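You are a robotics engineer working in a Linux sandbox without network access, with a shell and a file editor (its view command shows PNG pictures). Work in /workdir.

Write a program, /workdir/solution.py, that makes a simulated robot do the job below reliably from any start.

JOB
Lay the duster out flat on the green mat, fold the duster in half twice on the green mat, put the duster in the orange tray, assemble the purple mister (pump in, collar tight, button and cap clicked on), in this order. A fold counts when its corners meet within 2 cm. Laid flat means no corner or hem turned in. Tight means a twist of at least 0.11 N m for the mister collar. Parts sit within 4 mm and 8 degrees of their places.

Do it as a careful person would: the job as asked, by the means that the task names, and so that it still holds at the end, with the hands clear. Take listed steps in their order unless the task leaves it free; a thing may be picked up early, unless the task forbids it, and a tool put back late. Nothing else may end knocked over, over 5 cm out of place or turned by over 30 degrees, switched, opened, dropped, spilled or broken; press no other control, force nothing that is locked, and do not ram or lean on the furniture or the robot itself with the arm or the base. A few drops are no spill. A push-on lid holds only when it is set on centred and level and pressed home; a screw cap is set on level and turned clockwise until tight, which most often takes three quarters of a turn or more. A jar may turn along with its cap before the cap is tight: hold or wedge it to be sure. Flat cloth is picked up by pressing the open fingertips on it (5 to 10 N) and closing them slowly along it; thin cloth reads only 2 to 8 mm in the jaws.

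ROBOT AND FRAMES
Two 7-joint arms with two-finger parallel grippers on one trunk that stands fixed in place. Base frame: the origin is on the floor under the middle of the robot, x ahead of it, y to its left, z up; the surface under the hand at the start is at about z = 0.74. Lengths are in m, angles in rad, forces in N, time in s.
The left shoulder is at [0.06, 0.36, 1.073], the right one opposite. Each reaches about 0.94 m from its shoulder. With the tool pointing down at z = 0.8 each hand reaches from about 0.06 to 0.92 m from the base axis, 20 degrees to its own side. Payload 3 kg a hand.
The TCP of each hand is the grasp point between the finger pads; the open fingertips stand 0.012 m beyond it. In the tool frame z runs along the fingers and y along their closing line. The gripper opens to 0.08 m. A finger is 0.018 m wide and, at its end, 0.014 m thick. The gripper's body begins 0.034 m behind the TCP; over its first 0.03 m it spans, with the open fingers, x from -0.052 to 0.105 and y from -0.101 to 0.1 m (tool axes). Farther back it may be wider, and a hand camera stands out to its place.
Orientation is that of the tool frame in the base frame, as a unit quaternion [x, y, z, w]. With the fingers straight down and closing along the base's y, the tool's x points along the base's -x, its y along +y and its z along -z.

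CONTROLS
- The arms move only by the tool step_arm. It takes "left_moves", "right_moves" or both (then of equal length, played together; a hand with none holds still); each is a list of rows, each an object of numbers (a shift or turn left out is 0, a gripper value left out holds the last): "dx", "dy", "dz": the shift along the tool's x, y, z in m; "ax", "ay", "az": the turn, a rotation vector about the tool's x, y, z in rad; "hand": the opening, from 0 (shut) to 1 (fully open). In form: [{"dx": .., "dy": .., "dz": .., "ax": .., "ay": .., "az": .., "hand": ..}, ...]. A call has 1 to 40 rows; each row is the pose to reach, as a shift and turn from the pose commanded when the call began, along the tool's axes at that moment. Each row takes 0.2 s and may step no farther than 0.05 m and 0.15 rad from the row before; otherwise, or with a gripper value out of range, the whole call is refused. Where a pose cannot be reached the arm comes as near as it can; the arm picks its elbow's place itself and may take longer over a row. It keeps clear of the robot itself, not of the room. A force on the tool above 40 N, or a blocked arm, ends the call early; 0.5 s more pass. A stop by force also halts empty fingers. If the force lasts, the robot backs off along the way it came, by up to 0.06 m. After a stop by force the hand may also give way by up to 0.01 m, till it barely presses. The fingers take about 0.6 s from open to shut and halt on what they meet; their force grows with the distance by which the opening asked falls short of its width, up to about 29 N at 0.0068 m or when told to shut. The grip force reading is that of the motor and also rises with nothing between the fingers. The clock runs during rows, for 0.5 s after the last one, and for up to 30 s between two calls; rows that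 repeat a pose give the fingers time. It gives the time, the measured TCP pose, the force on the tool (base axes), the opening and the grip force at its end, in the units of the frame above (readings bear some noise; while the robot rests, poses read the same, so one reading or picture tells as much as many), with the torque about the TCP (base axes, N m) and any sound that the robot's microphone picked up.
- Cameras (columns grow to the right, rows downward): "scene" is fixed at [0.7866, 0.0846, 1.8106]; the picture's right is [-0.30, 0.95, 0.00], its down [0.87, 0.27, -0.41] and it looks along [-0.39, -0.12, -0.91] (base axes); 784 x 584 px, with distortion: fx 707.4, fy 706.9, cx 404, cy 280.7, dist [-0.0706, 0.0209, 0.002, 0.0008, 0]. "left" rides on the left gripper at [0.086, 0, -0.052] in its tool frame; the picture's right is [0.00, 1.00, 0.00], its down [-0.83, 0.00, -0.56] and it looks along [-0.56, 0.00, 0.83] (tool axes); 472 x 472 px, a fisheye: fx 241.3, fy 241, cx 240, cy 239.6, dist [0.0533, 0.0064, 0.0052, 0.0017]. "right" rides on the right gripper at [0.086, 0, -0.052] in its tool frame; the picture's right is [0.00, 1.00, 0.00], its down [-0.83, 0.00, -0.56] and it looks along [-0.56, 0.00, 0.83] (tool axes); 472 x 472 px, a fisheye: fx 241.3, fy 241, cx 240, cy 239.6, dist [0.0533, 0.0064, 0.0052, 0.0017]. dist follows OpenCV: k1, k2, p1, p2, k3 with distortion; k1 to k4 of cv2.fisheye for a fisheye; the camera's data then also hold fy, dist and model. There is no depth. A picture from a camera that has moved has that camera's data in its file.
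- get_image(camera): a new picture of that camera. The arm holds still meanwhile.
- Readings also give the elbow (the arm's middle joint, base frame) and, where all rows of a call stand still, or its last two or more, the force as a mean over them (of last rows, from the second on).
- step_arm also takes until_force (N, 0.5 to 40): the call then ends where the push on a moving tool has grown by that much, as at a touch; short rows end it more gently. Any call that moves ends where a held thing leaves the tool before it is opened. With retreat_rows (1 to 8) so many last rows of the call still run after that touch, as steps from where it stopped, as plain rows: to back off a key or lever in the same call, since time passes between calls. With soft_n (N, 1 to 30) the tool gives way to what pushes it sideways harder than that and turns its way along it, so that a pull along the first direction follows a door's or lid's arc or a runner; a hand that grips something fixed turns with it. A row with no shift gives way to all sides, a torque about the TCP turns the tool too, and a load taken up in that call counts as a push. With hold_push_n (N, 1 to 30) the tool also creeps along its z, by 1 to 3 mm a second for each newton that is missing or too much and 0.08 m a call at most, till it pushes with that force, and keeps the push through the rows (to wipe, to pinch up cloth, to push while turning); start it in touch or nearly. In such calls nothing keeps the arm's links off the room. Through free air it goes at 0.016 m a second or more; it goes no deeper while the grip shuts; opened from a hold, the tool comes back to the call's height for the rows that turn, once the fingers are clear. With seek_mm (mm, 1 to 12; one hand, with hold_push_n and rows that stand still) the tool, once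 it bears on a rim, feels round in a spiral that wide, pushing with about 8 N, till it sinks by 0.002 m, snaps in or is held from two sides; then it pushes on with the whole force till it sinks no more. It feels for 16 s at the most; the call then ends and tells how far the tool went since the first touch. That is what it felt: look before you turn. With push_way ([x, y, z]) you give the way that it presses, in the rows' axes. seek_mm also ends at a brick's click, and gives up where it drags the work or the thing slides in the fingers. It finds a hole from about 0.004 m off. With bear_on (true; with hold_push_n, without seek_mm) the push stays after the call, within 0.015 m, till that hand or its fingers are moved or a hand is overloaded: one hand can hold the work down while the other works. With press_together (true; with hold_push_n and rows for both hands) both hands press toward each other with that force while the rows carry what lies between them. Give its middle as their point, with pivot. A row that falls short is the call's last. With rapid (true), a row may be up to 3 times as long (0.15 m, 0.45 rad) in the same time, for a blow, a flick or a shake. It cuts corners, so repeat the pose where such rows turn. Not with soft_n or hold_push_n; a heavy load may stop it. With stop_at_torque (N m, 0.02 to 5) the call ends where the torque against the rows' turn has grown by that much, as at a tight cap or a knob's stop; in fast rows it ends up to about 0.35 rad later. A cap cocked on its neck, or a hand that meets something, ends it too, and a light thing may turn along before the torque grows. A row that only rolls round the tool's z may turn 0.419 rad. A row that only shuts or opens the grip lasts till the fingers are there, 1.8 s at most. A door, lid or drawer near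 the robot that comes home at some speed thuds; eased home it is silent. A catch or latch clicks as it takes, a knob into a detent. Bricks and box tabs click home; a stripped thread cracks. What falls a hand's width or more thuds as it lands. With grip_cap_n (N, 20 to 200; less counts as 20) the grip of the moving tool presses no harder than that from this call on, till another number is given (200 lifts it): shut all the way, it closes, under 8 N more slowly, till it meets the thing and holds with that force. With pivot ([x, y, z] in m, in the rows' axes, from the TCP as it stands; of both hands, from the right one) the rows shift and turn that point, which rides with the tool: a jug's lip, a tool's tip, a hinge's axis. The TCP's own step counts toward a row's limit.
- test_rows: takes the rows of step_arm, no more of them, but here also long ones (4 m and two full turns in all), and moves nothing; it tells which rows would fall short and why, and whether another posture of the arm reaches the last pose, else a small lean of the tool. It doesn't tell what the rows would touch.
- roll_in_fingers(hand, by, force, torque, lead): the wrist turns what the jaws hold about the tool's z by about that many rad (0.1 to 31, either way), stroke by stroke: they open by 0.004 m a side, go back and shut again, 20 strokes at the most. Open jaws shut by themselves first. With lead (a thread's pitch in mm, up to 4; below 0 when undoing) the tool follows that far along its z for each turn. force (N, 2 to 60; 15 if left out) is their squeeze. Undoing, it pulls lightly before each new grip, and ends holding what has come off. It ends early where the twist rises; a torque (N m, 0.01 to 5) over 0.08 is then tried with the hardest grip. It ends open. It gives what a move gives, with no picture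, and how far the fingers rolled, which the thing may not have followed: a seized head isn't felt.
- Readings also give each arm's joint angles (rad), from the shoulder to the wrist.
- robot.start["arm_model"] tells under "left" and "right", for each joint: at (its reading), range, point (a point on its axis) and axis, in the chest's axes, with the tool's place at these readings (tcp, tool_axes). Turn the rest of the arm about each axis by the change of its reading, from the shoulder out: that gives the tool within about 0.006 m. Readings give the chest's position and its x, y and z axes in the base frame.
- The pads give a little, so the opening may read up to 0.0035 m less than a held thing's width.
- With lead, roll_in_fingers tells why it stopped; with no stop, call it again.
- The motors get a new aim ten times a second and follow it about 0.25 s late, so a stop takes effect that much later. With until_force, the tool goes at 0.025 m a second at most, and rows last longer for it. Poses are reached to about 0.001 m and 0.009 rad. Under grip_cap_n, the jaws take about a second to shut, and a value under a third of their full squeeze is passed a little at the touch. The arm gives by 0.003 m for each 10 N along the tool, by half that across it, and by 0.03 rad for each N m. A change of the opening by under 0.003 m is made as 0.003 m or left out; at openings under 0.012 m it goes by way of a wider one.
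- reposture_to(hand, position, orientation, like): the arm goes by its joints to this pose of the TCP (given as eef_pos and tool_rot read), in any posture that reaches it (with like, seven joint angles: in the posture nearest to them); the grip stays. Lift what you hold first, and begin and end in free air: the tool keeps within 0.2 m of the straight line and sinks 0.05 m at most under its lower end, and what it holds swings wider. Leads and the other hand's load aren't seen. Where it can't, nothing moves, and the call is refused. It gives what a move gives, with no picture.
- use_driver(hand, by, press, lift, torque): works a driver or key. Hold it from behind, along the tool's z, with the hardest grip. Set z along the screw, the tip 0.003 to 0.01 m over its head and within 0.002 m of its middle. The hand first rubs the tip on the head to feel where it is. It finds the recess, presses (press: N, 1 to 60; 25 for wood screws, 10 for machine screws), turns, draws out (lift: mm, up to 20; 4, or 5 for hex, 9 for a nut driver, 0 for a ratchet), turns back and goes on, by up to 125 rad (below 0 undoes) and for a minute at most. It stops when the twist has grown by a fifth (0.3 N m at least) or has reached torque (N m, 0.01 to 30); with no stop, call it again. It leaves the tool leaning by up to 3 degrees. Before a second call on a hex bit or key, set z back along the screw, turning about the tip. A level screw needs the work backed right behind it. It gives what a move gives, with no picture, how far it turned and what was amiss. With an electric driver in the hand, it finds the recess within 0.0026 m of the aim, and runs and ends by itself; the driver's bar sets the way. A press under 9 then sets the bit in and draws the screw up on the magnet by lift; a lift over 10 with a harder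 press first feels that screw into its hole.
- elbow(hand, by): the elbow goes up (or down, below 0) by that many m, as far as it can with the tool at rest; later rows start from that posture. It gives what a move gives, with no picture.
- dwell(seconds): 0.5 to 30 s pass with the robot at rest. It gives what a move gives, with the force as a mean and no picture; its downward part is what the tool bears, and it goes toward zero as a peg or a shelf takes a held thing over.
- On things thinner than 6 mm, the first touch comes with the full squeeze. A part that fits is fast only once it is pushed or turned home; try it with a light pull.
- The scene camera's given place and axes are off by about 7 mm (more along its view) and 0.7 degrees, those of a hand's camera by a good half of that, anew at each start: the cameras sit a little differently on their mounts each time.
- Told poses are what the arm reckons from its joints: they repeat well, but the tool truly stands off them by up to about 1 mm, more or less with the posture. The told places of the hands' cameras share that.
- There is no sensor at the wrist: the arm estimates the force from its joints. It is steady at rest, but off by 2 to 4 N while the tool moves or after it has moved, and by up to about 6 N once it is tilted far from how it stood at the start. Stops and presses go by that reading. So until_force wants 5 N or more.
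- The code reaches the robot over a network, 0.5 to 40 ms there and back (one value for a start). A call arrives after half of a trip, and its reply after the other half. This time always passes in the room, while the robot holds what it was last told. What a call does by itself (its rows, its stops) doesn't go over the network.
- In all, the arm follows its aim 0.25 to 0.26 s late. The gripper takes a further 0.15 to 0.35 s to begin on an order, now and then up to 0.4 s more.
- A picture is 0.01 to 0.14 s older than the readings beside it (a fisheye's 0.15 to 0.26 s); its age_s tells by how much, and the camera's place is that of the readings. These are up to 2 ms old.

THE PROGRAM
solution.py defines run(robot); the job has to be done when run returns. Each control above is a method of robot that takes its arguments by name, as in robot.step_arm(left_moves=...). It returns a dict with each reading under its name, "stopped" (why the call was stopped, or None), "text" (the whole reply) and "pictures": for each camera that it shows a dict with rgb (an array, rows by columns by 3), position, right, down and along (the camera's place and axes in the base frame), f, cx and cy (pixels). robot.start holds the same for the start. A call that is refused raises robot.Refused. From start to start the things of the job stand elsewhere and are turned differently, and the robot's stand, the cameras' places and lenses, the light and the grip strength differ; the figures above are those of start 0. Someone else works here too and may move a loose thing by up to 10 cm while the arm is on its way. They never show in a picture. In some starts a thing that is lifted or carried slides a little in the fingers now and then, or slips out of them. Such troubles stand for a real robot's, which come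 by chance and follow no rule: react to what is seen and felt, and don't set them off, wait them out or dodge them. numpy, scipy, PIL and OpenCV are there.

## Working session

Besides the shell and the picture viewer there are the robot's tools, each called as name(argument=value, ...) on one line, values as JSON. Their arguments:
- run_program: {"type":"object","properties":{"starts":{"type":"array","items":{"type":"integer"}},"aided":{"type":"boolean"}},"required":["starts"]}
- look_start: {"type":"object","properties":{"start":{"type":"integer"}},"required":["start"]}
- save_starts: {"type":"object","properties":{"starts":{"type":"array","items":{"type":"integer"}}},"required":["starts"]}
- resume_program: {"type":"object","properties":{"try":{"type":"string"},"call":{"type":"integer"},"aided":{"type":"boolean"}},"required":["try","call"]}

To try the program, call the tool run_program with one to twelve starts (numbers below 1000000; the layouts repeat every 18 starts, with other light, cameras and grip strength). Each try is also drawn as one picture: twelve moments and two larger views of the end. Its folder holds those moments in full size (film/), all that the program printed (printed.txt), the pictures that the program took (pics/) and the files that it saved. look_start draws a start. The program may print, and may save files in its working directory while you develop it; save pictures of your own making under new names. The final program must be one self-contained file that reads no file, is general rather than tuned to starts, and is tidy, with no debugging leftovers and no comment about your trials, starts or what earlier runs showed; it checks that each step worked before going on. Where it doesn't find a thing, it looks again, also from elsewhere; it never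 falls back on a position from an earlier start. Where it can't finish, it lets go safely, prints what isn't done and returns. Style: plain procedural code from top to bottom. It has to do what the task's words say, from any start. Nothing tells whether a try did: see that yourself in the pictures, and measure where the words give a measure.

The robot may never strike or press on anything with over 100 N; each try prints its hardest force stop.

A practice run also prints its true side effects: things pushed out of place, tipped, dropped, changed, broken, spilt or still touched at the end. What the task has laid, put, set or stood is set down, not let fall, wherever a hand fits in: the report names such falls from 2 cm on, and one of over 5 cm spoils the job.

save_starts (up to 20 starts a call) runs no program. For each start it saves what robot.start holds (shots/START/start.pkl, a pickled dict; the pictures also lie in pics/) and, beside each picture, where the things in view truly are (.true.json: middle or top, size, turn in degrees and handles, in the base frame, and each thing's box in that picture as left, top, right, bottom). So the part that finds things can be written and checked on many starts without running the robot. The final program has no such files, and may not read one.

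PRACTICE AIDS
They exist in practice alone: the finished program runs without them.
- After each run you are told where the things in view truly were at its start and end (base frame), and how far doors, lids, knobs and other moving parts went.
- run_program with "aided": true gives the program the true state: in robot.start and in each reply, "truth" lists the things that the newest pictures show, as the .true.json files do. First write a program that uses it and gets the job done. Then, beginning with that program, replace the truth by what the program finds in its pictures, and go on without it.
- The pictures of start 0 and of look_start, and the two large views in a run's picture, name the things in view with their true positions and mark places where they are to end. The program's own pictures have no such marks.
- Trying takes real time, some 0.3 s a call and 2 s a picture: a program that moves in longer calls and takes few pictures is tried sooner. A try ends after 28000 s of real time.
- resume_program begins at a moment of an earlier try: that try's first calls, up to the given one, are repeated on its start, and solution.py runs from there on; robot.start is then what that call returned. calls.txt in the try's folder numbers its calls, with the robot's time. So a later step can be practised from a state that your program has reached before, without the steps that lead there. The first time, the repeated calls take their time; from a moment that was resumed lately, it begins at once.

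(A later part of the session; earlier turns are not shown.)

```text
truly, at the start (base frame, m): duster middle [0.597, 0.2, 0.763], its own corners [[0.551, 0.162, 0.744], [0.524, 0.226, 0.766], [0.673, 0.2, 0.744], [0.639, 0.179, 0.745]], 19% lying open; green mat top [0.575, 0.218, 0.743], turned 90.0 degrees; duster tray top [0.701, -0.115, 0.744], turned -99.0 degrees; mister pump middle [0.509, -0.185, 0.817], turned -90.0 degrees; mister collar middle [0.384, -0.057, 0.752], turned -127.0 degrees; spray button middle [0.562, -0.188, 0.748], turned 91.0 degrees; mister cap middle [0.363, -0.181, 0.754], turned 67.0 degrees; coriander pot middle [0.585, -0.275, 0.767], turned 90.0 degrees; salt pot middle [0.505, -0.275, 0.767], turned 90.0 degrees; mister bottle middle [0.49, -0.038, 0.81], turned -90.0 degrees; cumin pot middle [0.665, -0.275, 0.767], turned 90.0 degrees; chilli pot middle [0.585, -0.357, 0.767], turned 90.0 degrees; pepper pot middle [0.505, -0.357, 0.767], turned 90.0 degrees; turmeric pot middle [0.425, -0.275, 0.767], turned 90.0 degrees; spice spoon middle [0.736, -0.28, 0.779], turned -90.0 degrees; cardamom pot middle [0.425, -0.357, 0.767], turned 90.0 degrees
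truly, at the end (base frame, m): duster middle [0.72, -0.109, 0.753], its own corners [[0.766, -0.205, 0.751], [0.762, -0.195, 0.749], [0.76, -0.189, 0.745], [0.739, -0.192, 0.755]], 24% lying open; green mat top [0.575, 0.218, 0.743], turned 90.0 degrees; duster tray top [0.701, -0.115, 0.744], turned -99.0 degrees; mister pump middle [0.49, -0.036, 0.83], turned 172.0 degrees; mister collar middle [0.49, -0.036, 0.872], turned 107.0 degrees; spray button middle [0.49, -0.036, 0.899], turned -33.0 degrees; mister cap middle [0.49, -0.036, 0.896], turned -99.0 degrees; turmeric pot middle [0.425, -0.275, 0.767], turned 90.0 degrees; brown carton back bottom flap middle [0.446, 0.67, 0.751], turned to 0.0 degrees (shut 90.0, open 0.0); mister bottle middle [0.49, -0.036, 0.81], turned 162.0 degrees; salt pot middle [0.505, -0.275, 0.767], turned 90.0 degrees; brown carton right bottom flap middle [0.45, 0.64, 0.744], turned to -0.0 degrees (shut 90.0, open 0.0); cardamom pot middle [0.425, -0.357, 0.767], turned 90.0 degrees; mister board middle [0.475, -0.099, 0.786], turned -90.0 degrees; brown carton back wall middle [0.535, 0.67, 0.751], turned to 178.0 degrees (shut 90.0, open 0.0); brown carton right wall middle [0.535, 0.64, 0.744], turned to 2.0 degrees (shut 90.0, open 0.0)
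truly, parts that move: brown carton back bottom flap turns from 90 (shut) to 0 (open) degrees: 0 at the start, 0 to 0 on the way, 0 at the end; brown carton right bottom flap turns from 90 (shut) to 0 (open) degrees: -0 at the start, -0 to -0 on the way, -0 at the end; brown carton back wall turns from 90 (shut) to 0 (open) degrees: 178 at the start, 178 to 178 on the way, 178 at the end; brown carton right wall turns from 90 (shut) to 0 (open) degrees: 2 at the start, 2 to 2 on the way, 2 at the end; brown carton front bottom flap turns from 90 (shut) to 0 (open) degrees: 0 at the start, 0 to 0 on the way, 0 at the end; brown carton back top flap turns from 90 (shut) to 0 (open) degrees: 0 at the start, 0 to 0 on the way, 0 at the end; brown carton left bottom flap turns from 90 (shut) to 0 (open) degrees: 0 at the start, 0 to 0 on the way, 0 at the end; brown carton right top flap turns from 90 (shut) to 0 (open) degrees: -0 at the start, -0 to -0 on the way, -0 at the end
279 s: the duster lies flat.
428 s: the duster lies flat.
502 s: the duster is folded twice.
545 s: the duster lies in the tray.
628 s: the mister's pump is on.
768 s: the mister's collar is on.
893 s: the mister's button is on.
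986 s: the mister's cap is on.
The job is done.

start 104: the program ran to its end; ended at 3255 s after 1925 calls; force stops 2, the hardest at 40 N; side effects: none; picture: runs/101_start104/film.png
truly, at the start (base frame, m): duster middle [0.725, 0.136, 0.764], its own corners [[0.666, 0.111, 0.747], [0.678, 0.19, 0.758], [0.836, 0.152, 0.744], [0.772, 0.101, 0.745]], 22% lying open; green mat top [0.675, 0.118, 0.743], turned 90.0 degrees; duster tray top [0.789, -0.216, 0.744], turned -90.0 degrees; mister pump middle [0.609, -0.285, 0.817], turned -90.0 degrees; mister collar middle [0.458, -0.26, 0.752], turned -27.0 degrees; spray button middle [0.569, -0.3, 0.756], turned -96.0 degrees; mister cap middle [0.53, -0.181, 0.762], turned -118.0 degrees; turmeric pot middle [0.525, -0.375, 0.767], turned 90.0 degrees; salt pot middle [0.605, -0.375, 0.767], turned 90.0 degrees; cardamom pot middle [0.525, -0.457, 0.767], turned 90.0 degrees; pepper pot middle [0.605, -0.457, 0.767], turned 90.0 degrees; coriander pot middle [0.685, -0.375, 0.767], turned 90.0 degrees; mister bottle middle [0.59, -0.138, 0.81], turned -90.0 degrees; chilli pot middle [0.685, -0.457, 0.767], turned 90.0 degrees; mister board middle [0.575, -0.2, 0.786], turned -90.0 degrees; cumin pot middle [0.765, -0.375, 0.767], turned 90.0 degrees
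truly, at the end (base frame, m): duster middle [0.663, 0.126, 0.747], its own corners [[0.783, -0.028, 0.749], [0.796, 0.259, 0.748], [0.589, 0.28, 0.75], [0.6, 0.017, 0.766]], 71% lying open; green mat top [0.675, 0.118, 0.743], turned 90.0 degrees; duster tray top [0.789, -0.216, 0.744], turned -90.0 degrees; mister pump middle [0.609, -0.285, 0.817], turned -90.0 degrees; mister collar middle [0.458, -0.26, 0.752], turned -27.0 degrees; spray button middle [0.569, -0.3, 0.756], turned -96.0 degrees; mister cap middle [0.53, -0.181, 0.762], turned -118.0 degrees; turmeric pot middle [0.525, -0.375, 0.767], turned 90.0 degrees; brown carton back bottom flap middle [0.546, 0.57, 0.751], turned to 0.0 degrees (shut 90.0, open 0.0); brown carton right bottom flap middle [0.55, 0.54, 0.744], turned to -0.0 degrees (shut 90.0, open 0.0); cardamom pot middle [0.525, -0.457, 0.767], turned 90.0 degrees; mister bottle middle [0.59, -0.138, 0.81], turned -90.0 degrees; salt pot middle [0.605, -0.375, 0.767], turned 90.0 degrees; mister board middle [0.575, -0.2, 0.786], turned -90.0 degrees; pepper pot middle [0.605, -0.457, 0.767], turned 90.0 degrees; brown carton back wall middle [0.635, 0.57, 0.751], turned to 178.0 degrees (shut 90.0, open 0.0)
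truly, parts that move: brown carton back bottom flap turns from 90 (shut) to 0 (open) degrees: 0 at the start, 0 to 0 on the way, 0 at the end; brown carton right bottom flap turns from 90 (shut) to 0 (open) degrees: -0 at the start, -0 to -0 on the way, -0 at the end; brown carton back wall turns from 90 (shut) to 0 (open) degrees: 178 at the start, 178 to 178 on the way, 178 at the end; brown carton right wall turns from 90 (shut) to 0 (open) degrees: 2 at the start, 2 to 2 on the way, 2 at the end; brown carton front bottom flap turns from 90 (shut) to 0 (open) degrees: 0 at the start, 0 to 0 on the way, 0 at the end; brown carton left bottom flap turns from 90 (shut) to 0 (open) degrees: 0 at the start, 0 to 0 on the way, 0 at the end; brown carton back top flap turns from 90 (shut) to 0 (open) degrees: 0 at the start, 0 to 0 on the way, 0 at the end
1157 s: the duster lies flat.
1252 s: the duster is folded twice.
1992 s: the duster lies flat.
Not done: the duster is not laid flat.

start 105: the program ran to its end; ended at 2339 s after 1451 calls; force stops 2, the hardest at 40 N; side effects: none; picture: runs/101_start105/film.png
truly, at the start (base frame, m): duster middle [0.579, -0.021, 0.759], its own corners [[0.546, -0.074, 0.744], [0.495, -0.019, 0.761], [0.651, 0.032, 0.744], [0.644, -0.108, 0.744]], 25% lying open; green mat top [0.575, 0.018, 0.743], turned 90.0 degrees; duster tray top [0.685, -0.3, 0.744], turned -90.0 degrees; mister pump middle [0.509, -0.385, 0.817], turned -90.0 degrees; mister collar middle [0.417, -0.22, 0.76], turned 165.0 degrees; spray button middle [0.57, -0.351, 0.748], turned 91.0 degrees; mister cap middle [0.388, -0.427, 0.755], turned -100.0 degrees; turmeric pot middle [0.425, -0.475, 0.767], turned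 90.0 degrees; salt pot middle [0.505, -0.475, 0.767], turned 90.0 degrees; cardamom pot middle [0.425, -0.557, 0.767], turned 90.0 degrees; pepper pot middle [0.505, -0.557, 0.767], turned 90.0 degrees; coriander pot middle [0.585, -0.475, 0.767], turned 90.0 degrees; mister bottle middle [0.49, -0.238, 0.81], turned -90.0 degrees; chilli pot middle [0.585, -0.557, 0.767], turned 90.0 degrees; mister board middle [0.475, -0.3, 0.786], turned -90.0 degrees; cumin pot middle [0.665, -0.475, 0.767], turned 90.0 degrees
truly, at the end (base frame, m): duster middle [0.697, -0.295, 0.753], its own corners [[0.761, -0.363, 0.746], [0.751, -0.366, 0.745], [0.75, -0.376, 0.763], [0.749, -0.375, 0.745]], 24% lying open; green mat top [0.575, 0.018, 0.743], turned 90.0 degrees; duster tray top [0.685, -0.3, 0.744], turned -90.0 degrees; mister pump middle [0.492, -0.236, 0.83], turned -106.0 degrees; mister collar middle [0.492, -0.237, 0.872], turned -80.0 degrees; spray button middle [0.492, -0.236, 0.899], turned -101.0 degrees; mister cap middle [0.492, -0.237, 0.896], turned 36.0 degrees; turmeric pot middle [0.425, -0.475, 0.767], turned 90.0 degrees; brown carton back bottom flap middle [0.446, 0.47, 0.751], turned to 0.0 degrees (shut 90.0, open 0.0); mister bottle middle [0.492, -0.237, 0.81], turned -93.0 degrees; salt pot middle [0.505, -0.475, 0.767], turned 90.0 degrees; brown carton right bottom flap middle [0.45, 0.44, 0.744], turned to -0.0 degrees (shut 90.0, open 0.0); cardamom pot middle [0.425, -0.557, 0.767], turned 90.0 degrees; mister board middle [0.476, -0.3, 0.786], turned -91.0 degrees; brown carton back wall middle [0.535, 0.47, 0.751], turned to 178.0 degrees (shut 90.0, open 0.0); brown carton right wall middle [0.535, 0.44, 0.744], turned to 2.0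 degrees (shut 90.0, open 0.0)
truly, parts that move: brown carton back bottom flap turns from 90 (shut) to 0 (open) degrees: 0 at the start, 0 to 0 on the way, 0 at the end; brown carton right bottom flap turns from 90 (shut) to 0 (open) degrees: -0 at the start, -0 to -0 on the way, -0 at the end; brown carton back wall turns from 90 (shut) to 0 (open) degrees: 178 at the start, 178 to 178 on the way, 178 at the end; brown carton right wall turns from 90 (shut) to 0 (open) degrees: 2 at the start, 2 to 2 on the way, 2 at the end; brown carton front bottom flap turns from 90 (shut) to 0 (open) degrees: 0 at the start, 0 to 0 on the way, 0 at the end; brown carton left bottom flap turns from 90 (shut) to 0 (open) degrees: 0 at the start, 0 to 0 on the way, 0 at the end; brown carton back top flap turns from 90 (shut) to 0 (open) degrees: 0 at the start, 0 to 0 on the way, 0 at the end
266 s: the duster lies flat.
997 s: the duster lies flat.
1649 s: the duster lies flat.
1734 s: the duster is folded twice.
1774 s: the duster lies in the tray.
1859 s: the mister's pump is on.
2027 s: the mister's collar is on.
2212 s: the mister's button is on.
2331 s: the mister's cap is on.
The job is done.

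start 106: the program ran to its end; ended at 1524 s after 1000 calls; force stops 36, the hardest at 40 N; side effects: none; picture: runs/101_start106/film.png
truly, at the start (base frame, m): duster middle [0.579, 0.065, 0.761], its own corners [[0.538, 0.029, 0.744], [0.507, 0.091, 0.759], [0.672, 0.127, 0.747], [0.667, 0.026, 0.744]], 26% lying open; green mat top [0.525, 0.118, 0.743], turned 90.0 degrees; duster tray top [0.657, -0.214, 0.744], turned -86.0 degrees; mister pump middle [0.459, -0.285, 0.817], turned -90.0 degrees; mister collar middle [0.359, -0.169, 0.76], turned -74.0 degrees; spray button middle [0.411, -0.23, 0.756], turned -62.0 degrees; mister cap middle [0.355, -0.332, 0.755], turned -98.0 degrees; coriander pot middle [0.535, -0.375, 0.767], turned 90.0 degrees; salt pot middle [0.455, -0.375, 0.767], turned 90.0 degrees; chilli pot middle [0.535, -0.457, 0.767], turned 90.0 degrees; cumin pot middle [0.615, -0.375, 0.767], turned 90.0 degrees; pepper pot middle [0.455, -0.457, 0.767], turned 90.0 degrees; spice spoon middle [0.686, -0.38, 0.779], turned -90.0 degrees; turmeric pot middle [0.375, -0.375, 0.767], turned 90.0 degrees; spice spoon middle [0.686, -0.45, 0.779], turned -90.0 degrees; cardamom pot middle [0.375, -0.457, 0.767], turned 90.0 degrees
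truly, at the end (base frame, m): duster middle [0.663, -0.209, 0.754], its own corners [[0.724, -0.284, 0.749], [0.718, -0.288, 0.764], [0.725, -0.287, 0.749], [0.726, -0.275, 0.75]], 23% lying open; green mat top [0.525, 0.118, 0.743], turned 90.0 degrees; duster tray top [0.657, -0.214, 0.744], turned -86.0 degrees; mister collar middle [0.439, -0.137, 0.872], turned 155.0 degrees; mister cap middle [0.439, -0.137, 0.896], turned 70.0 degrees; turmeric pot middle [0.375, -0.375, 0.767], turned 90.0 degrees; mister bottle middle [0.439, -0.137, 0.81], turned -176.0 degrees; salt pot middle [0.455, -0.375, 0.767], turned 90.0 degrees; brown carton back bottom flap middle [0.396, 0.57, 0.751], turned to 0.0 degrees (shut 90.0, open 0.0); brown carton right bottom flap middle [0.4, 0.54, 0.744], turned to -0.0 degrees (shut 90.0, open 0.0); brown carton back wall middle [0.485, 0.57, 0.751], turned to 178.0 degrees (shut 90.0, open 0.0); mister board middle [0.425, -0.2, 0.786], turned -90.0 degrees; brown carton right wall middle [0.485, 0.54, 0.744], turned to 2.0 degrees (shut 90.0, open 0.0); coriander pot middle [0.535, -0.375, 0.767], turned 90.0 degrees; cardamom pot middle [0.375, -0.457, 0.767], turned 90.0 degrees; pepper pot middle [0.455, -0.457, 0.767], turned 90.0 degrees
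truly, parts that move: brown carton back bottom flap turns from 90 (shut) to 0 (open) degrees: 0 at the start, 0 to 0 on the way, 0 at the end; brown carton right bottom flap turns from 90 (shut) to 0 (open) degrees: -0 at the start, -0 to -0 on the way, -0 at the end; brown carton back wall turns from 90 (shut) to 0 (open) degrees: 178 at the start, 178 to 178 on the way, 178 at the end; brown carton right wall turns from 90 (shut) to 0 (open) degrees: 2 at the start, 2 to 2 on the way, 2 at the end; brown carton back top flap turns from 90 (shut) to 0 (open) degrees: 0 at the start, 0 to 0 on the way, 0 at the end; brown carton front bottom flap turns from 90 (shut) to 0 (open) degrees: 0 at the start, 0 to 0 on the way, 0 at the end; brown carton left bottom flap turns from 90 (shut) to 0 (open) degrees: 0 at the start, 0 to 0 on the way, 0 at the end; brown carton left wall turns from 90 (shut) to 0 (open) degrees: 2 at the start, 2 to 2 on the way, 2 at the end
421 s: the duster lies flat.
981 s: the duster lies flat.
1059 s: the duster is folded twice.
1102 s: the duster lies in the tray.
1185 s: the mister's pump is on.
1339 s: the mister's collar is on.
1395 s: the mister's button is on.
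1517 s: the mister's cap is on.
The job is done.

start 107: the program ran to its end; ended at 3532 s after 2041 calls; force stops 2, the hardest at 40 N; side effects: none; picture: runs/101_start107/film.png
truly, at the start (base frame, m): duster middle [0.712, 0.16, 0.763], its own corners [[0.653, 0.123, 0.744], [0.639, 0.204, 0.752], [0.807, 0.166, 0.744], [0.764, 0.104, 0.744]], 25% lying open; green mat top [0.675, 0.168, 0.743], turned 90.0 degrees; duster tray top [0.814, -0.162, 0.744], turned -84.0 degrees; mister pump middle [0.609, -0.235, 0.817], turned -90.0 degrees; mister collar middle [0.52, -0.088, 0.76], turned 137.0 degrees; spray button middle [0.464, -0.234, 0.748], turned 146.0 degrees; mister cap middle [0.551, -0.206, 0.762], turned -91.0 degrees; mister bottle middle [0.59, -0.088, 0.81], turned -90.0 degrees; turmeric pot middle [0.525, -0.325, 0.767], turned 90.0 degrees; salt pot middle [0.605, -0.325, 0.767], turned 90.0 degrees; mister board middle [0.575, -0.15, 0.786], turned -90.0 degrees; cardamom pot middle [0.525, -0.407, 0.767], turned 90.0 degrees; coriander pot middle [0.685, -0.325, 0.767], turned 90.0 degrees; pepper pot middle [0.605, -0.407, 0.767], turned 90.0 degrees
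truly, at the end (base frame, m): duster middle [0.681, 0.191, 0.747], its own corners [[0.554, 0.337, 0.747], [0.758, 0.333, 0.749], [0.759, 0.043, 0.748], [0.57, 0.049, 0.744]], 69% lying open; green mat top [0.675, 0.168, 0.743], turned 90.0 degrees; duster tray top [0.814, -0.162, 0.744], turned -84.0 degrees; mister pump middle [0.609, -0.235, 0.817], turned -90.0 degrees; mister collar middle [0.52, -0.088, 0.76], turned 137.0 degrees; spray button middle [0.464, -0.234, 0.748], turned 146.0 degrees; mister cap middle [0.548, -0.206, 0.763], turned 179.0 degrees; turmeric pot middle [0.525, -0.325, 0.767], turned 90.0 degrees; brown carton back bottom flap middle [0.546, 0.62, 0.751], turned to 0.0 degrees (shut 90.0, open 0.0); brown carton right bottom flap middle [0.55, 0.59, 0.744], turned to -0.0 degrees (shut 90.0, open 0.0); cardamom pot middle [0.525, -0.407, 0.767], turned 90.0 degrees; mister bottle middle [0.591, -0.088, 0.81], turned -90.0 degrees; salt pot middle [0.605, -0.325, 0.767], turned 90.0 degrees; mister board middle [0.575, -0.15, 0.786], turned -90.0 degrees; pepper pot middle [0.605, -0.407, 0.767], turned 90.0 degrees; brown carton back wall middle [0.635, 0.62, 0.751], turned to 178.0 degrees (shut 90.0, open 0.0)
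truly, parts that move: brown carton back bottom flap turns from 90 (shut) to 0 (open) degrees: 0 at the start, 0 to 0 on the way, 0 at the end; brown carton right bottom flap turns from 90 (shut) to 0 (open) degrees: -0 at the start, -0 to -0 on the way, -0 at the end; brown carton back wall turns from 90 (shut) to 0 (open) degrees: 178 at the start, 178 to 178 on the way, 178 at the end; brown carton right wall turns from 90 (shut) to 0 (open) degrees: 2 at the start, 2 to 2 on the way, 2 at the end; brown carton front bottom flap turns from 90 (shut) to 0 (open) degrees: 0 at the start, 0 to 0 on the way, 0 at the end; brown carton left bottom flap turns from 90 (shut) to 0 (open) degrees: 0 at the start, 0 to 0 on the way, 0 at the end; brown carton back top flap turns from 90 (shut) to 0 (open) degrees: 0 at the start, 0 to 0 on the way, 0 at the end
248 s: the duster lies flat.
529 s: the duster lies flat.
2006 s: the duster lies flat.
2501 s: the duster lies flat.
2580 s: the duster is folded twice.
2620 s: the duster is folded twice.
Not done: the duster is not laid flat.

start 108: the program ran to its end; ended at 1479 s after 971 calls; force stops 37, the hardest at 40 N; side effects: none; picture: runs/101_start108/film.png
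truly, at the start (base frame, m): duster middle [0.553, 0.104, 0.759], its own corners [[0.503, 0.028, 0.744], [0.453, 0.104, 0.749], [0.626, 0.138, 0.744], [0.663, 0.053, 0.745]], 32% lying open; green mat top [0.525, 0.068, 0.743], turned 90.0 degrees; duster tray top [0.64, -0.265, 0.744], turned -94.0 degrees; mister pump middle [0.459, -0.335, 0.817], turned -90.0 degrees; mister collar middle [0.368, -0.254, 0.76], turned -96.0 degrees; spray button middle [0.353, -0.185, 0.756], turned -23.0 degrees; mister cap middle [0.404, -0.337, 0.762], turned -43.0 degrees; coriander pot middle [0.535, -0.425, 0.767], turned 90.0 degrees; salt pot middle [0.455, -0.425, 0.767], turned 90.0 degrees; cumin pot middle [0.615, -0.425, 0.767], turned 90.0 degrees; chilli pot middle [0.535, -0.507, 0.767], turned 90.0 degrees; pepper pot middle [0.455, -0.507, 0.767], turned 90.0 degrees; turmeric pot middle [0.375, -0.425, 0.767], turned 90.0 degrees; mister bottle middle [0.44, -0.188, 0.81], turned -90.0 degrees; spice spoon middle [0.686, -0.43, 0.779], turned -90.0 degrees; cardamom pot middle [0.375, -0.507, 0.767], turned 90.0 degrees
truly, at the end (base frame, m): duster middle [0.647, -0.261, 0.755], its own corners [[0.693, -0.35, 0.751], [0.698, -0.342, 0.745], [0.701, -0.345, 0.745], [0.701, -0.346, 0.746]], 21% lying open; green mat top [0.525, 0.068, 0.743], turned 90.0 degrees; duster tray top [0.64, -0.265, 0.744], turned -94.0 degrees; mister pump middle [0.44, -0.187, 0.83], turned 147.0 degrees; mister collar middle [0.44, -0.187, 0.872], turned 145.0 degrees; spray button middle [0.44, -0.187, 0.899], turned -31.0 degrees; mister cap middle [0.44, -0.187, 0.896], turned -58.0 degrees; turmeric pot middle [0.375, -0.425, 0.767], turned 90.0 degrees; mister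 bottle middle [0.44, -0.187, 0.81], turned 156.0 degrees; salt pot middle [0.455, -0.425, 0.767], turned 90.0 degrees; brown carton back bottom flap middle [0.396, 0.52, 0.751], turned to 0.0 degrees (shut 90.0, open 0.0); brown carton right bottom flap middle [0.4, 0.49, 0.744], turned to -0.0 degrees (shut 90.0, open 0.0); brown carton back wall middle [0.485, 0.52, 0.751], turned to 178.0 degrees (shut 90.0, open 0.0); brown carton right wall middle [0.485, 0.49, 0.744], turned to 2.0 degrees (shut 90.0, open 0.0); mister board middle [0.425, -0.249, 0.786], turned -90.0 degrees; coriander pot middle [0.535, -0.425, 0.767], turned 90.0 degrees
truly, parts that move: brown carton back bottom flap turns from 90 (shut) to 0 (open) degrees: 0 at the start, 0 to 0 on the way, 0 at the end; brown carton right bottom flap turns from 90 (shut) to 0 (open) degrees: -0 at the start, -0 to -0 on the way, -0 at the end; brown carton back wall turns from 90 (shut) to 0 (open) degrees: 178 at the start, 178 to 178 on the way, 178 at the end; brown carton right wall turns from 90 (shut) to 0 (open) degrees: 2 at the start, 2 to 2 on the way, 2 at the end; brown carton back top flap turns from 90 (shut) to 0 (open) degrees: 0 at the start, 0 to 0 on the way, 0 at the end; brown carton right top flap turns from 90 (shut) to 0 (open) degrees: -0 at the start, -0 to -0 on the way, -0 at the end; brown carton front bottom flap turns from 90 (shut) to 0 (open) degrees: 0 at the start, 0 to 0 on the way, 0 at the end
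927 s: the duster lies flat.
1006 s: the duster is folded twice.
1046 s: the duster lies in the tray.
1128 s: the mister's pump is on.
1297 s: the mister's collar is on.
1355 s: the mister's button is on.
1472 s: the mister's cap is on.
The job is done.

start 109: the program ran to its end; ended at 1008 s after 682 calls; force stops 16, the hardest at 40 N; side effects: none; picture: runs/101_start109/film.png
truly, at the start (base frame, m): duster middle [0.534, 0.03, 0.761], its own corners [[0.498, -0.021, 0.744], [0.454, 0.031, 0.756], [0.617, 0.066, 0.744], [0.613, 0.004, 0.744]], 23% lying open; green mat top [0.525, 0.068, 0.743], turned 90.0 degrees; duster tray top [0.664, -0.26, 0.744], turned -87.0 degrees; mister pump middle [0.459, -0.335, 0.817], turned -90.0 degrees; mister collar middle [0.392, -0.265, 0.76], turned -23.0 degrees; spray button middle [0.339, -0.205, 0.748], turned -176.0 degrees; mister cap middle [0.324, -0.273, 0.754], turned 90.0 degrees; coriander pot middle [0.535, -0.425, 0.767], turned 90.0 degrees; cumin pot middle [0.615, -0.425, 0.767], turned 90.0 degrees; salt pot middle [0.455, -0.425, 0.767], turned 90.0 degrees; chilli pot middle [0.535, -0.507, 0.767], turned 90.0 degrees; spice spoon middle [0.686, -0.43, 0.779], turned -90.0 degrees; pepper pot middle [0.455, -0.507, 0.767], turned 90.0 degrees; spice spoon middle [0.686, -0.5, 0.779], turned -90.0 degrees; turmeric pot middle [0.375, -0.425, 0.767], turned 90.0 degrees; cardamom pot middle [0.375, -0.507, 0.767], turned 90.0 degrees
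truly, at the end (base frame, m): duster middle [0.681, -0.254, 0.755], its own corners [[0.723, -0.343, 0.747], [0.723, -0.338, 0.746], [0.721, -0.336, 0.745], [0.723, -0.34, 0.76]], 23% lying open; green mat top [0.525, 0.068, 0.743], turned 90.0 degrees; duster tray top [0.664, -0.26, 0.744], turned -87.0 degrees; mister pump middle [0.44, -0.186, 0.83], turned 118.0 degrees; mister collar middle [0.44, -0.186, 0.872], turned -21.0 degrees; spray button middle [0.44, -0.186, 0.899], turned -173.0 degrees; mister cap middle [0.44, -0.186, 0.896], turned -56.0 degrees; turmeric pot middle [0.375, -0.425, 0.767], turned 90.0 degrees; mister bottle middle [0.44, -0.186, 0.81], turned 124.0 degrees; salt pot middle [0.455, -0.425, 0.767], turned 90.0 degrees; brown carton back bottom flap middle [0.396, 0.52, 0.751], turned to 0.0 degrees (shut 90.0, open 0.0); brown carton right bottom flap middle [0.4, 0.49, 0.744], turned to -0.0 degrees (shut 90.0, open 0.0); brown carton back wall middle [0.485, 0.52, 0.751], turned to 178.0 degrees (shut 90.0, open 0.0); brown carton right wall middle [0.485, 0.49, 0.744], turned to 2.0 degrees (shut 90.0, open 0.0); mister board middle [0.425, -0.248, 0.786], turned -90.0 degrees; coriander pot middle [0.535, -0.425, 0.767], turned 90.0 degrees
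truly, parts that move: brown carton back bottom flap turns from 90 (shut) to 0 (open) degrees: 0 at the start, 0 to 0 on the way, 0 at the end; brown carton right bottom flap turns from 90 (shut) to 0 (open) degrees: -0 at the start, -0 to -0 on the way, -0 at the end; brown carton back wall turns from 90 (shut) to 0 (open) degrees: 178 at the start, 178 to 178 on the way, 178 at the end; brown carton right wall turns from 90 (shut) to 0 (open) degrees: 2 at the start, 2 to 2 on the way, 2 at the end; brown carton back top flap turns from 90 (shut) to 0 (open) degrees: 0 at the start, 0 to 0 on the way, 0 at the end; brown carton front bottom flap turns from 90 (shut) to 0 (open) degrees: 0 at the start, 0 to 0 on the way, 0 at the end; brown carton left bottom flap turns from 90 (shut) to 0 (open) degrees: 0 at the start, 0 to 0 on the way, 0 at the end; brown carton right top flap turns from 90 (shut) to 0 (open) degrees: -0 at the start, -0 to -0 on the way, -0 at the end
483 s: the duster lies flat.
563 s: the duster is folded twice.
602 s: the duster lies in the tray.
683 s: the mister's pump is on.
830 s: the mister's collar is on.
890 s: the mister's button is on.
1000 s: the mister's cap is on.
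The job is done.

start 110: the program ran to its end; ended at 926 s after 627 calls; force stops 12, the hardest at 40 N; side effects: none; picture: runs/101_start110/film.png
truly, at the start (base frame, m): duster middle [0.567, 0.147, 0.767], its own corners [[0.52, 0.109, 0.744], [0.502, 0.175, 0.754], [0.664, 0.186, 0.744], [0.619, 0.108, 0.744]], 21% lying open; green mat top [0.575, 0.118, 0.743], turned 90.0 degrees; duster tray top [0.727, -0.222, 0.744], turned -92.0 degrees; mister pump middle [0.509, -0.285, 0.817], turned -90.0 degrees; mister collar middle [0.417, -0.316, 0.757], turned -159.0 degrees; spray button middle [0.37, -0.204, 0.748], turned 92.0 degrees; mister cap middle [0.373, -0.128, 0.754], turned 116.0 degrees; mister bottle middle [0.49, -0.138, 0.81], turned -90.0 degrees; coriander pot middle [0.585, -0.375, 0.767], turned 90.0 degrees; salt pot middle [0.505, -0.375, 0.767], turned 90.0 degrees; cumin pot middle [0.665, -0.375, 0.767], turned 90.0 degrees; turmeric pot middle [0.425, -0.375, 0.767], turned 90.0 degrees; mister board middle [0.475, -0.2, 0.786], turned -90.0 degrees; spice spoon middle [0.736, -0.38, 0.779], turned -90.0 degrees; chilli pot middle [0.585, -0.457, 0.767], turned 90.0 degrees; pepper pot middle [0.505, -0.457, 0.767], turned 90.0 degrees
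truly, at the end (base frame, m): duster middle [0.744, -0.214, 0.754], its own corners [[0.801, -0.295, 0.745], [0.802, -0.294, 0.747], [0.8, -0.296, 0.757], [0.793, -0.298, 0.76]], 23% lying open; green mat top [0.575, 0.118, 0.743], turned 90.0 degrees; duster tray top [0.727, -0.222, 0.744], turned -92.0 degrees; mister pump middle [0.558, 0.044, 0.825], turned 110.0 degrees; mister collar middle [0.558, 0.044, 0.873], turned 20.0 degrees; spray button middle [0.37, -0.204, 0.748], turned 92.0 degrees; mister cap middle [0.373, -0.128, 0.754], turned 116.0 degrees; turmeric pot middle [0.425, -0.375, 0.767], turned 90.0 degrees; brown carton back bottom flap middle [0.446, 0.57, 0.751], turned to 0.0 degrees (shut 90.0, open 0.0); salt pot middle [0.505, -0.375, 0.767], turned 90.0 degrees; brown carton right bottom flap middle [0.45, 0.54, 0.744], turned to -0.0 degrees (shut 90.0, open 0.0); cardamom pot middle [0.425, -0.457, 0.767], turned 90.0 degrees; mister board middle [0.474, -0.201, 0.786], turned -90.0 degrees; brown carton back wall middle [0.535, 0.57, 0.751], turned to 178.0 degrees (shut 90.0, open 0.0); brown carton right wall middle [0.535, 0.54, 0.744], turned to 2.0 degrees (shut 90.0, open 0.0); pepper pot middle [0.505, -0.457, 0.767], turned 90.0 degrees
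truly, parts that move: brown carton back bottom flap turns from 90 (shut) to 0 (open) degrees: 0 at the start, 0 to 0 on the way, 0 at the end; brown carton right bottom flap turns from 90 (shut) to 0 (open) degrees: -0 at the start, -0 to -0 on the way, -0 at the end; brown carton back wall turns from 90 (shut) to 0 (open) degrees: 178 at the start, 178 to 178 on the way, 178 at the end; brown carton right wall turns from 90 (shut) to 0 (open) degrees: 2 at the start, 2 to 2 on the way, 2 at the end; brown carton front bottom flap turns from 90 (shut) to 0 (open) degrees: 0 at the start, 0 to 0 on the way, 0 at the end; brown carton left bottom flap turns from 90 (shut) to 0 (open) degrees: 0 at the start, 0 to 0 on the way, 0 at the end; brown carton back top flap turns from 90 (shut) to 0 (open) degrees: 0 at the start, 0 to 0 on the way, 0 at the end; brown carton right top flap turns from 90 (shut) to 0 (open) degrees: -0 at the start, -0 to -0 on the way, -0 at the end
235 s: the duster lies flat.
318 s: the duster is folded twice.
359 s: the duster lies in the tray.
437 s: the mister's pump is on.
Not done: the mister's collar is not on.

start 111: the program ran to its end; ended at 828 s after 592 calls; force stops 15, the hardest at 40 N; side effects: none; picture: runs/101_start111/film.png
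truly, at the start (base frame, m): duster middle [0.55, 0.068, 0.763], its own corners [[0.5, 0.029, 0.744], [0.46, 0.098, 0.768], [0.653, 0.126, 0.744], [0.625, 0.016, 0.745]], 29% lying open; green mat top [0.525, 0.118, 0.743], turned 90.0 degrees; duster tray top [0.664, -0.215, 0.744], turned -89.0 degrees; mister pump middle [0.459, -0.285, 0.817], turned -90.0 degrees; mister collar middle [0.439, -0.21, 0.76], turned 63.0 degrees; spray button middle [0.328, -0.19, 0.748], turned 148.0 degrees; mister cap middle [0.324, -0.269, 0.755], turned 111.0 degrees; spice spoon middle [0.686, -0.38, 0.779], turned -90.0 degrees; cumin pot middle [0.615, -0.375, 0.767], turned 90.0 degrees; coriander pot middle [0.535, -0.375, 0.767], turned 90.0 degrees; spice spoon middle [0.686, -0.45, 0.779], turned -90.0 degrees; chilli pot middle [0.535, -0.457, 0.767], turned 90.0 degrees; salt pot middle [0.455, -0.375, 0.767], turned 90.0 degrees; pepper pot middle [0.455, -0.457, 0.767], turned 90.0 degrees; spoon rest middle [0.685, -0.415, 0.753], turned -90.0 degrees; blue tape gun middle [0.518, 0.384, 0.769], turned 0.0 degrees
truly, at the end (base frame, m): duster middle [0.682, -0.217, 0.751], its own corners [[0.724, -0.302, 0.747], [0.722, -0.302, 0.75], [0.724, -0.306, 0.751], [0.729, -0.289, 0.768]], 23% lying open; green mat top [0.525, 0.118, 0.743], turned 90.0 degrees; duster tray top [0.664, -0.215, 0.744], turned -89.0 degrees; mister pump middle [0.44, -0.137, 0.83], turned -147.0 degrees; mister collar middle [0.44, -0.136, 0.872], turned 21.0 degrees; spray button middle [0.44, -0.137, 0.899], turned 147.0 degrees; mister cap middle [0.44, -0.136, 0.896], turned -91.0 degrees; turmeric pot middle [0.375, -0.375, 0.767], turned 90.0 degrees; mister bottle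 middle [0.44, -0.136, 0.81], turned -162.0 degrees; salt pot middle [0.455, -0.375, 0.767], turned 90.0 degrees; brown carton back bottom flap middle [0.396, 0.57, 0.751], turned to 0.0 degrees (shut 90.0, open 0.0); brown carton right bottom flap middle [0.4, 0.54, 0.744], turned to -0.0 degrees (shut 90.0, open 0.0); brown carton back wall middle [0.485, 0.57, 0.751], turned to 178.0 degrees (shut 90.0, open 0.0); brown carton right wall middle [0.485, 0.54, 0.744], turned to 2.0 degrees (shut 90.0, open 0.0); mister board middle [0.425, -0.199, 0.786], turned -90.0 degrees; coriander pot middle [0.535, -0.375, 0.767], turned 90.0 degrees
truly, parts that move: brown carton back bottom flap turns from 90 (shut) to 0 (open) degrees: 0 at the start, 0 to 0 on the way, 0 at the end; brown carton right bottom flap turns from 90 (shut) to 0 (open) degrees: -0 at the start, -0 to -0 on the way, -0 at the end; brown carton back wall turns from 90 (shut) to 0 (open) degrees: 178 at the start, 178 to 178 on the way, 178 at the end; brown carton right wall turns from 90 (shut) to 0 (open) degrees: 2 at the start, 2 to 2 on the way, 2 at the end; brown carton back top flap turns from 90 (shut) to 0 (open) degrees: 0 at the start, 0 to 0 on the way, 0 at the end; brown carton front bottom flap turns from 90 (shut) to 0 (open) degrees: 0 at the start, 0 to 0 on the way, 0 at the end; brown carton left bottom flap turns from 90 (shut) to 0 (open) degrees: 0 at the start, 0 to 0 on the way, 0 at the end; brown carton right top flap turns from 90 (shut) to 0 (open) degrees: -0 at the start, -0 to -0 on the way, -0 at the end
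239 s: the duster lies flat.
304 s: the duster lies flat.
382 s: the duster is folded twice.
423 s: the duster lies in the tray.
503 s: the mister's pump is on.
642 s: the mister's collar is on.
708 s: the mister's button is on.
821 s: the mister's cap is on.
The job is done.
```

```bash
cd /workdir; for d in runs/101_start*; do echo "== $d"; cat $d/printed.txt; done
```

```text
== runs/101_start100
327 s: the duster lies flat.
417 s: the duster is folded twice.
458 s: the duster lies in the tray.
796 s: the mister's pump is on.
Not done: the mister's collar is not tight.
== runs/101_start101
244 s: the duster lies flat.
322 s: the duster is folded twice.
372 s: the duster lies in the tray.
465 s: the mister's pump is on.
605 s: the mister's collar is on.
698 s: the mister's button is on.
826 s: the mister's cap is on.
The job is done.
== runs/101_start102
1027 s: the duster lies flat.
1119 s: the duster is folded twice.
1170 s: the duster lies in the tray.
1257 s: the mister's pump is on.
1412 s: the mister's collar is on.
1474 s: the mister's button is on.
1594 s: the mister's cap is on.
The job is done.
== runs/101_start103
279 s: the duster lies flat.
428 s: the duster lies flat.
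502 s: the duster is folded twice.
545 s: the duster lies in the tray.
628 s: the mister's pump is on.
768 s: the mister's collar is on.
893 s: the mister's button is on.
986 s: the mister's cap is on.
The job is done.
== runs/101_start104
1157 s: the duster lies flat.
1252 s: the duster is folded twice.
1992 s: the duster lies flat.
Not done: the duster is not laid flat.
== runs/101_start105
266 s: the duster lies flat.
997 s: the duster lies flat.
1649 s: the duster lies flat.
1734 s: the duster is folded twice.
1774 s: the duster lies in the tray.
1859 s: the mister's pump is on.
2027 s: the mister's collar is on.
2212 s: the mister's button is on.
2331 s: the mister's cap is on.
The job is done.
== runs/101_start106
421 s: the duster lies flat.
981 s: the duster lies flat.
1059 s: the duster is folded twice.
1102 s: the duster lies in the tray.
1185 s: the mister's pump is on.
1339 s: the mister's collar is on.
1395 s: the mister's button is on.
1517 s: the mister's cap is on.
The job is done.
== runs/101_start107
248 s: the duster lies flat.
529 s: the duster lies flat.
2006 s: the duster lies flat.
2501 s: the duster lies flat.
2580 s: the duster is folded twice.
2620 s: the duster is folded twice.
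Not done: the duster is not laid flat.
== runs/101_start108
927 s: the duster lies flat.
1006 s: the duster is folded twice.
1046 s: the duster lies in the tray.
1128 s: the mister's pump is on.
1297 s: the mister's collar is on.
1355 s: the mister's button is on.
1472 s: the mister's cap is on.
The job is done.
== runs/101_start109
483 s: the duster lies flat.
563 s: the duster is folded twice.
602 s: the duster lies in the tray.
683 s: the mister's pump is on.
830 s: the mister's collar is on.
890 s: the mister's button is on.
1000 s: the mister's cap is on.
The job is done.
== runs/101_start110
235 s: the duster lies flat.
318 s: the duster is folded twice.
359 s: the duster lies in the tray.
437 s: the mister's pump is on.
Not done: the mister's collar is not on.
== runs/101_start111
239 s: the duster lies flat.
304 s: the duster lies flat.
382 s: the duster is folded twice.
423 s: the duster lies in the tray.
503 s: the mister's pump is on.
642 s: the mister's collar is on.
708 s: the mister's button is on.
821 s: the mister's cap is on.
The job is done.
```

```bash
cd /workdir && python3 - <<'EOF'
import numpy as np
C={100:[[0.799,-0.262,0.747],[0.803,-0.262,0.746],[0.802,-0.265,0.748],[0.807,-0.26,0.76]],101:[[0.799,-0.331,0.745],[0.808,-0.325,0.748],[0.817,-0.329,0.751],[0.802,-0.313,0.768]],102:[[0.812,-0.23,0.745],[0.802,-0.255,0.75],[0.819,-0.247,0.748],[0.807,-0.233,0.747]],103:[[0.766,-0.205,0.751],[0.762,-0.195,0.749],[0.76,-0.189,0.745],[0.739,-0.192,0.755]],105:[[0.761,-0.363,0.746],[0.751,-0.366,0.745],[0.75,-0.376,0.763],[0.749,-0.375,0.745]],106:[[0.724,-0.284,0.749],[0.718,-0.288,0.764],[0.725,-0.287,0.749],[0.726,-0.275,0.75]],108:[[0.693,-0.35,0.751],[0.698,-0.342,0.745],[0.701,-0.345,0.745],[0.701,-0.346,0.746]],109:[[0.723,-0.343,0.747],[0.723,-0.338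,0.746],[0.721,-0.336,0.745],[0.723,-0.34,0.76]],110:[[0.801,-0.295,0.745],[0.802,-0.294,0.747],[0.8,-0.296,0.757],[0.793,-0.298,0.76]],111:[[0.724,-0.302,0.747],[0.722,-0.302,0.75],[0.724,-0.306,0.751],[0.729,-0.289,0.768]]}
for k,c in C.items():
    c=np.array(c); d=c[:,None]-c
    print(k,'xy',round(1000*np.linalg.norm(d[...,:2],axis=2).max()),'3d',round(1000*np.linalg.norm(d,axis=2).max()))
EOF
ls runs/101_start110 runs/101_start110/pics | tail -12; awk '$2>430 && $2<640' runs/101_start110/calls.txt | awk '{printf "%s:%s:%s ",$1,$2,substr($4,1,5)}'; echo; cat runs/101_start110/pics/$(ls runs/101_start110/pics | grep json | tail -1) | head -c 700; sed -n '/^def set_on/,/^def board_middle/p' solution.py
```

```text
100 xy 8 3d 15
101 xy 22 3d 29
102 xy 27 3d 27
103 xy 30 3d 30
105 xy 17 3d 24
106 xy 15 3d 21
108 xy 9 3d 11
109 xy 7 3d 16
110 xy 10 3d 17
111 xy 18 3d 25
656_right.json
656_right.png
662_right.json
662_right.png
666_right.json
666_right.png
670_right.json
670_right.png
674_right.json
674_right.png
678_right.json
678_right.png
292:430.3:step_ 293:433.0:repos 294:433.9:step_ 295:433.9:get_i 296:434.6:step_ 297:436.5:repos 298:437.4:step_ 299:437.4:get_i 300:446.6:step_ 301:448.7:step_ 302:449.4:step_ 303:451.5:step_ 304:453.5:step_ 305:453.5:get_i 306:455.7:step_ 307:456.6:step_ 308:457.5:step_ 309:458.4:step_ 310:459.8:step_ 311:462.0:step_ 312:464.2:repos 313:465.3:step_ 314:465.3:get_i 315:466.1:step_ 316:467.0:step_ 317:467.0:get_i 318:469.4:step_ 319:469.4:get_i 320:470.5:step_ 321:471.4:step_ 322:473.9:step_ 323:474.6:step_ 324:475.5:step_ 325:476.4:step_ 326:477.3:step_ 327:478.5:step_ 328:479.2:step_ 329:480.1:step_ 330:481.2:step_ 331:481.9:step_ 332:482.8:step_ 333:483.7:step_ 334:484.9:step_ 335:485.7:step_ 336:486.6:step_ 337:487.5:step_ 338:488.4:step_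 339:489.4:step_ 340:490.1:step_ 341:491.1:step_ 342:492.0:step_ 343:492.9:step_ 344:494.4:step_ 345:496.1:step_ 346:496.8:step_ 347:497.7:step_ 348:499.0:step_ 349:500.7:step_ 350:501.4:step_ 351:502.3:step_ 352:503.2:step_ 353:504.1:step_ 354:505.3:step_ 355:507.0:step_ 356:507.7:step_ 357:508.6:step_ 358:509.6:step_ 359:510.5:step_ 360:511.6:step_ 361:513.3:step_ 362:514.0:step_ 363:514.9:step_ 364:515.8:step_ 365:516.9:step_ 366:518.6:step_ 367:519.4:step_ 368:520.3:step_ 369:521.2:step_ 370:522.1:step_ 371:523.2:step_ 372:524.9:step_ 373:525.6:step_ 374:526.5:step_ 375:527.5:step_ 376:528.6:step_ 377:530.3:step_ 378:531.0:step_ 379:532.3:step_ 380:535.7:repos 381:537.5:step_ 382:538.5:step_ 383:539.4:step_ 384:540.9:step_ 385:541.6:step_ 386:543.6:repos 387:545.0:step_ 388:545.0:get_i 389:545.8:step_ 390:547.8:repos 391:548.7:step_ 392:548.7:get_i 393:549.4:step_ 394:551.4:repos 395:552.3:step_ 396:552.3:get_i 397:553.0:step_ 398:555.9:repos 399:556.8:step_ 400:556.8:get_i 401:557.5:step_ 402:559.5:repos 403:560.4:step_ 404:560.4:get_i 405:567.9:step_ 406:568.6:step_ 407:572.5:step_ 408:573.5:step_ 409:573.5:get_i 410:574.2:step_ 411:574.3:get_i 412:578.9:repos 413:579.8:step_ 414:579.8:get_i 415:580.5:step_ 416:582.4:step_ 417:582.4:get_i 418:583.2:step_ 419:583.2:get_i 420:593.2:step_ 421:598.4:repos 422:599.1:step_ 423:600.3:step_ 424:603.9:repos 425:605.8:step_ 426:605.8:get_i 427:606.9:step_ 428:610.5:repos 429:611.2:step_ 430:615.7:step_ 431:615.7:get_i 432:618.1:step_ 433:618.1:get_i 434:624.6:repos 435:625.5:step_ 436:625.5:get_i 437:626.4:step_ 438:628.5:step_ 439:628.5:get_i 440:633.1:step_ 441:633.1:get_i 
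{"position": [0.6846, 0.2535, 1.015], "right": [0.1718, -0.9644, -0.201], "down": [-0.8751, -0.2431, 0.4184], "along": [-0.4524, 0.1041, -0.8857], "f": 241.3, "cx": 240.0, "cy": 239.6, "fy": 241.0, "dist": [0.0533, 0.0064, 0.0052, 0.0017], "model": "fisheye", "age_s": 0.223}def set_on(hand, kind, held):
    """Bring the part over the bottle, aim by the hand's camera, and lower it to its seat.
    Returns whether it got there, and how it is held."""
    above = 0.135 if kind == "pump" else RIM[kind] + 0.04
    yaws = np.arange(0.0, 2 * np.pi, np.pi / 8)
    for _ in range(3):
        q = holding_pose(hand, held, seat(kind)[:3], upright_pitch(held), yaws)
        if q is None or not carry(hand, kind, held, shifted(q, [0, 0, above])):
            return False, held
        first, part = look_at_held(hand, kind, held)
        seen = into_hand(tool(hand), part)
        if np.linalg.norm((seen - held)[[0, 2]]) < 0.004 and abs(upright_pitch(seen) - upright_pitch(held)) < 0.035:
            break
        held, yaws = np.r_[seen[0], 0.0, seen[2], unit(seen[3:] * [1, 0, 1])], [q[3]]
    creep(hand, shifted(q, [0, 0, RIM[kind]]), rest=1, until_force=6)
    if not has_something(hand) or tool(hand)[2] > q[2] + RIM[kind] + 0.012:
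        return False, held
    second, part = look_at_held(hand, kind, held)
    name, z = ("bottle", BOTTLE_TOP) if kind in ("pump", "collar") else ("collar on", COLLAR_TIGHT)
    target, share = fit_part([first, second], name, np.r_[now["bottle"][:2], z, UP], (0.0015, 0.0015, 0.0006, 0.003), (8, 4, 2), (2, 1.5))
    if share < 0.2:
        return False, held
    slid = part[2] - out_of_hand(tool(hand), held)[2]
    return feel_home(hand, kind, np.r_[(tool(hand)[:3] + target[:3] - part[:3])[:2], q[2] - slid * (abs(slid) > 0.003), q[3:]]), held


def press_home(kind):
    """Shut fingertips press the button or the cap down. Tells whether it snapped on."""
    top = seat(kind)[2] + SHAPE[kind][0][-1][1] + TIP
    q = holding_pose("right", np.zeros(6), np.r_[now["bottle"][:2], top], 0.0, [0.0, 0.8, 1.6])
    if travel({"right": shifted(q, [0, 0, 0.02])}, 1.0, {"right": 0.0}, rest=3):
        return False
    creep("right", shifted(q, [0, 0, -0.002]), step=0.003, until_force=6)
    snapped = "snap" in now["text"] or push("right", 18)
    lift(["right"])
    return snapped


def tighten():
    """Screw the collar down, an eighth of a turn at a time. The hand presses the bottle into its socket, which then holds it against
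    more than the twist that is asked for. Fingers that slip take a new grip. Tells whether the twist has risen."""
    q = unwound("right", pose(now["bottle"][:2], 0.883, 0.0))
    q[3] = middle_yaw("right", q) + 2.3
    twists, tight = [], False
    for stroke in range(12):
        q[2], force = max(0.8775, 0.883 - 0.00037 * len(twists)), 8 if len(twists) < 12 else 23
        if move("right", q, rest=1) if stroke else travel({"right": q}, 0.98, {"right": 0.05}, step=0.04, rest=1):
            break
        settle("right", q)
        set_jaws({"right": 0.0}, grip_cap_n=200)
        width = opening("right")
        for _ in range(6):
            order("step_arm", right_moves=[{"az": 0.26 * (i + 1)} for i in range(3)], hold_push_n=force, bear_on=True)
            twists.append(now["right_torque"][2])
            if abs(opening("right") - width) > 0.0004 or tool("right")[2] < q[2] - 0.005:
                break
        order("step_arm", right_moves=[{"dz": -0.0003 * force}, {"dz": -0.0003 * force, "hand": 0.05 / FULL_OPEN}])
        tight = len(twists) > 19 and np.mean(twists[-5:]) - np.mean(twists[:12]) > 0.13
        if tight or len(twists) > 36:
            break
    lift(["right"], 0.11)
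    return tight


def board_middle():
```

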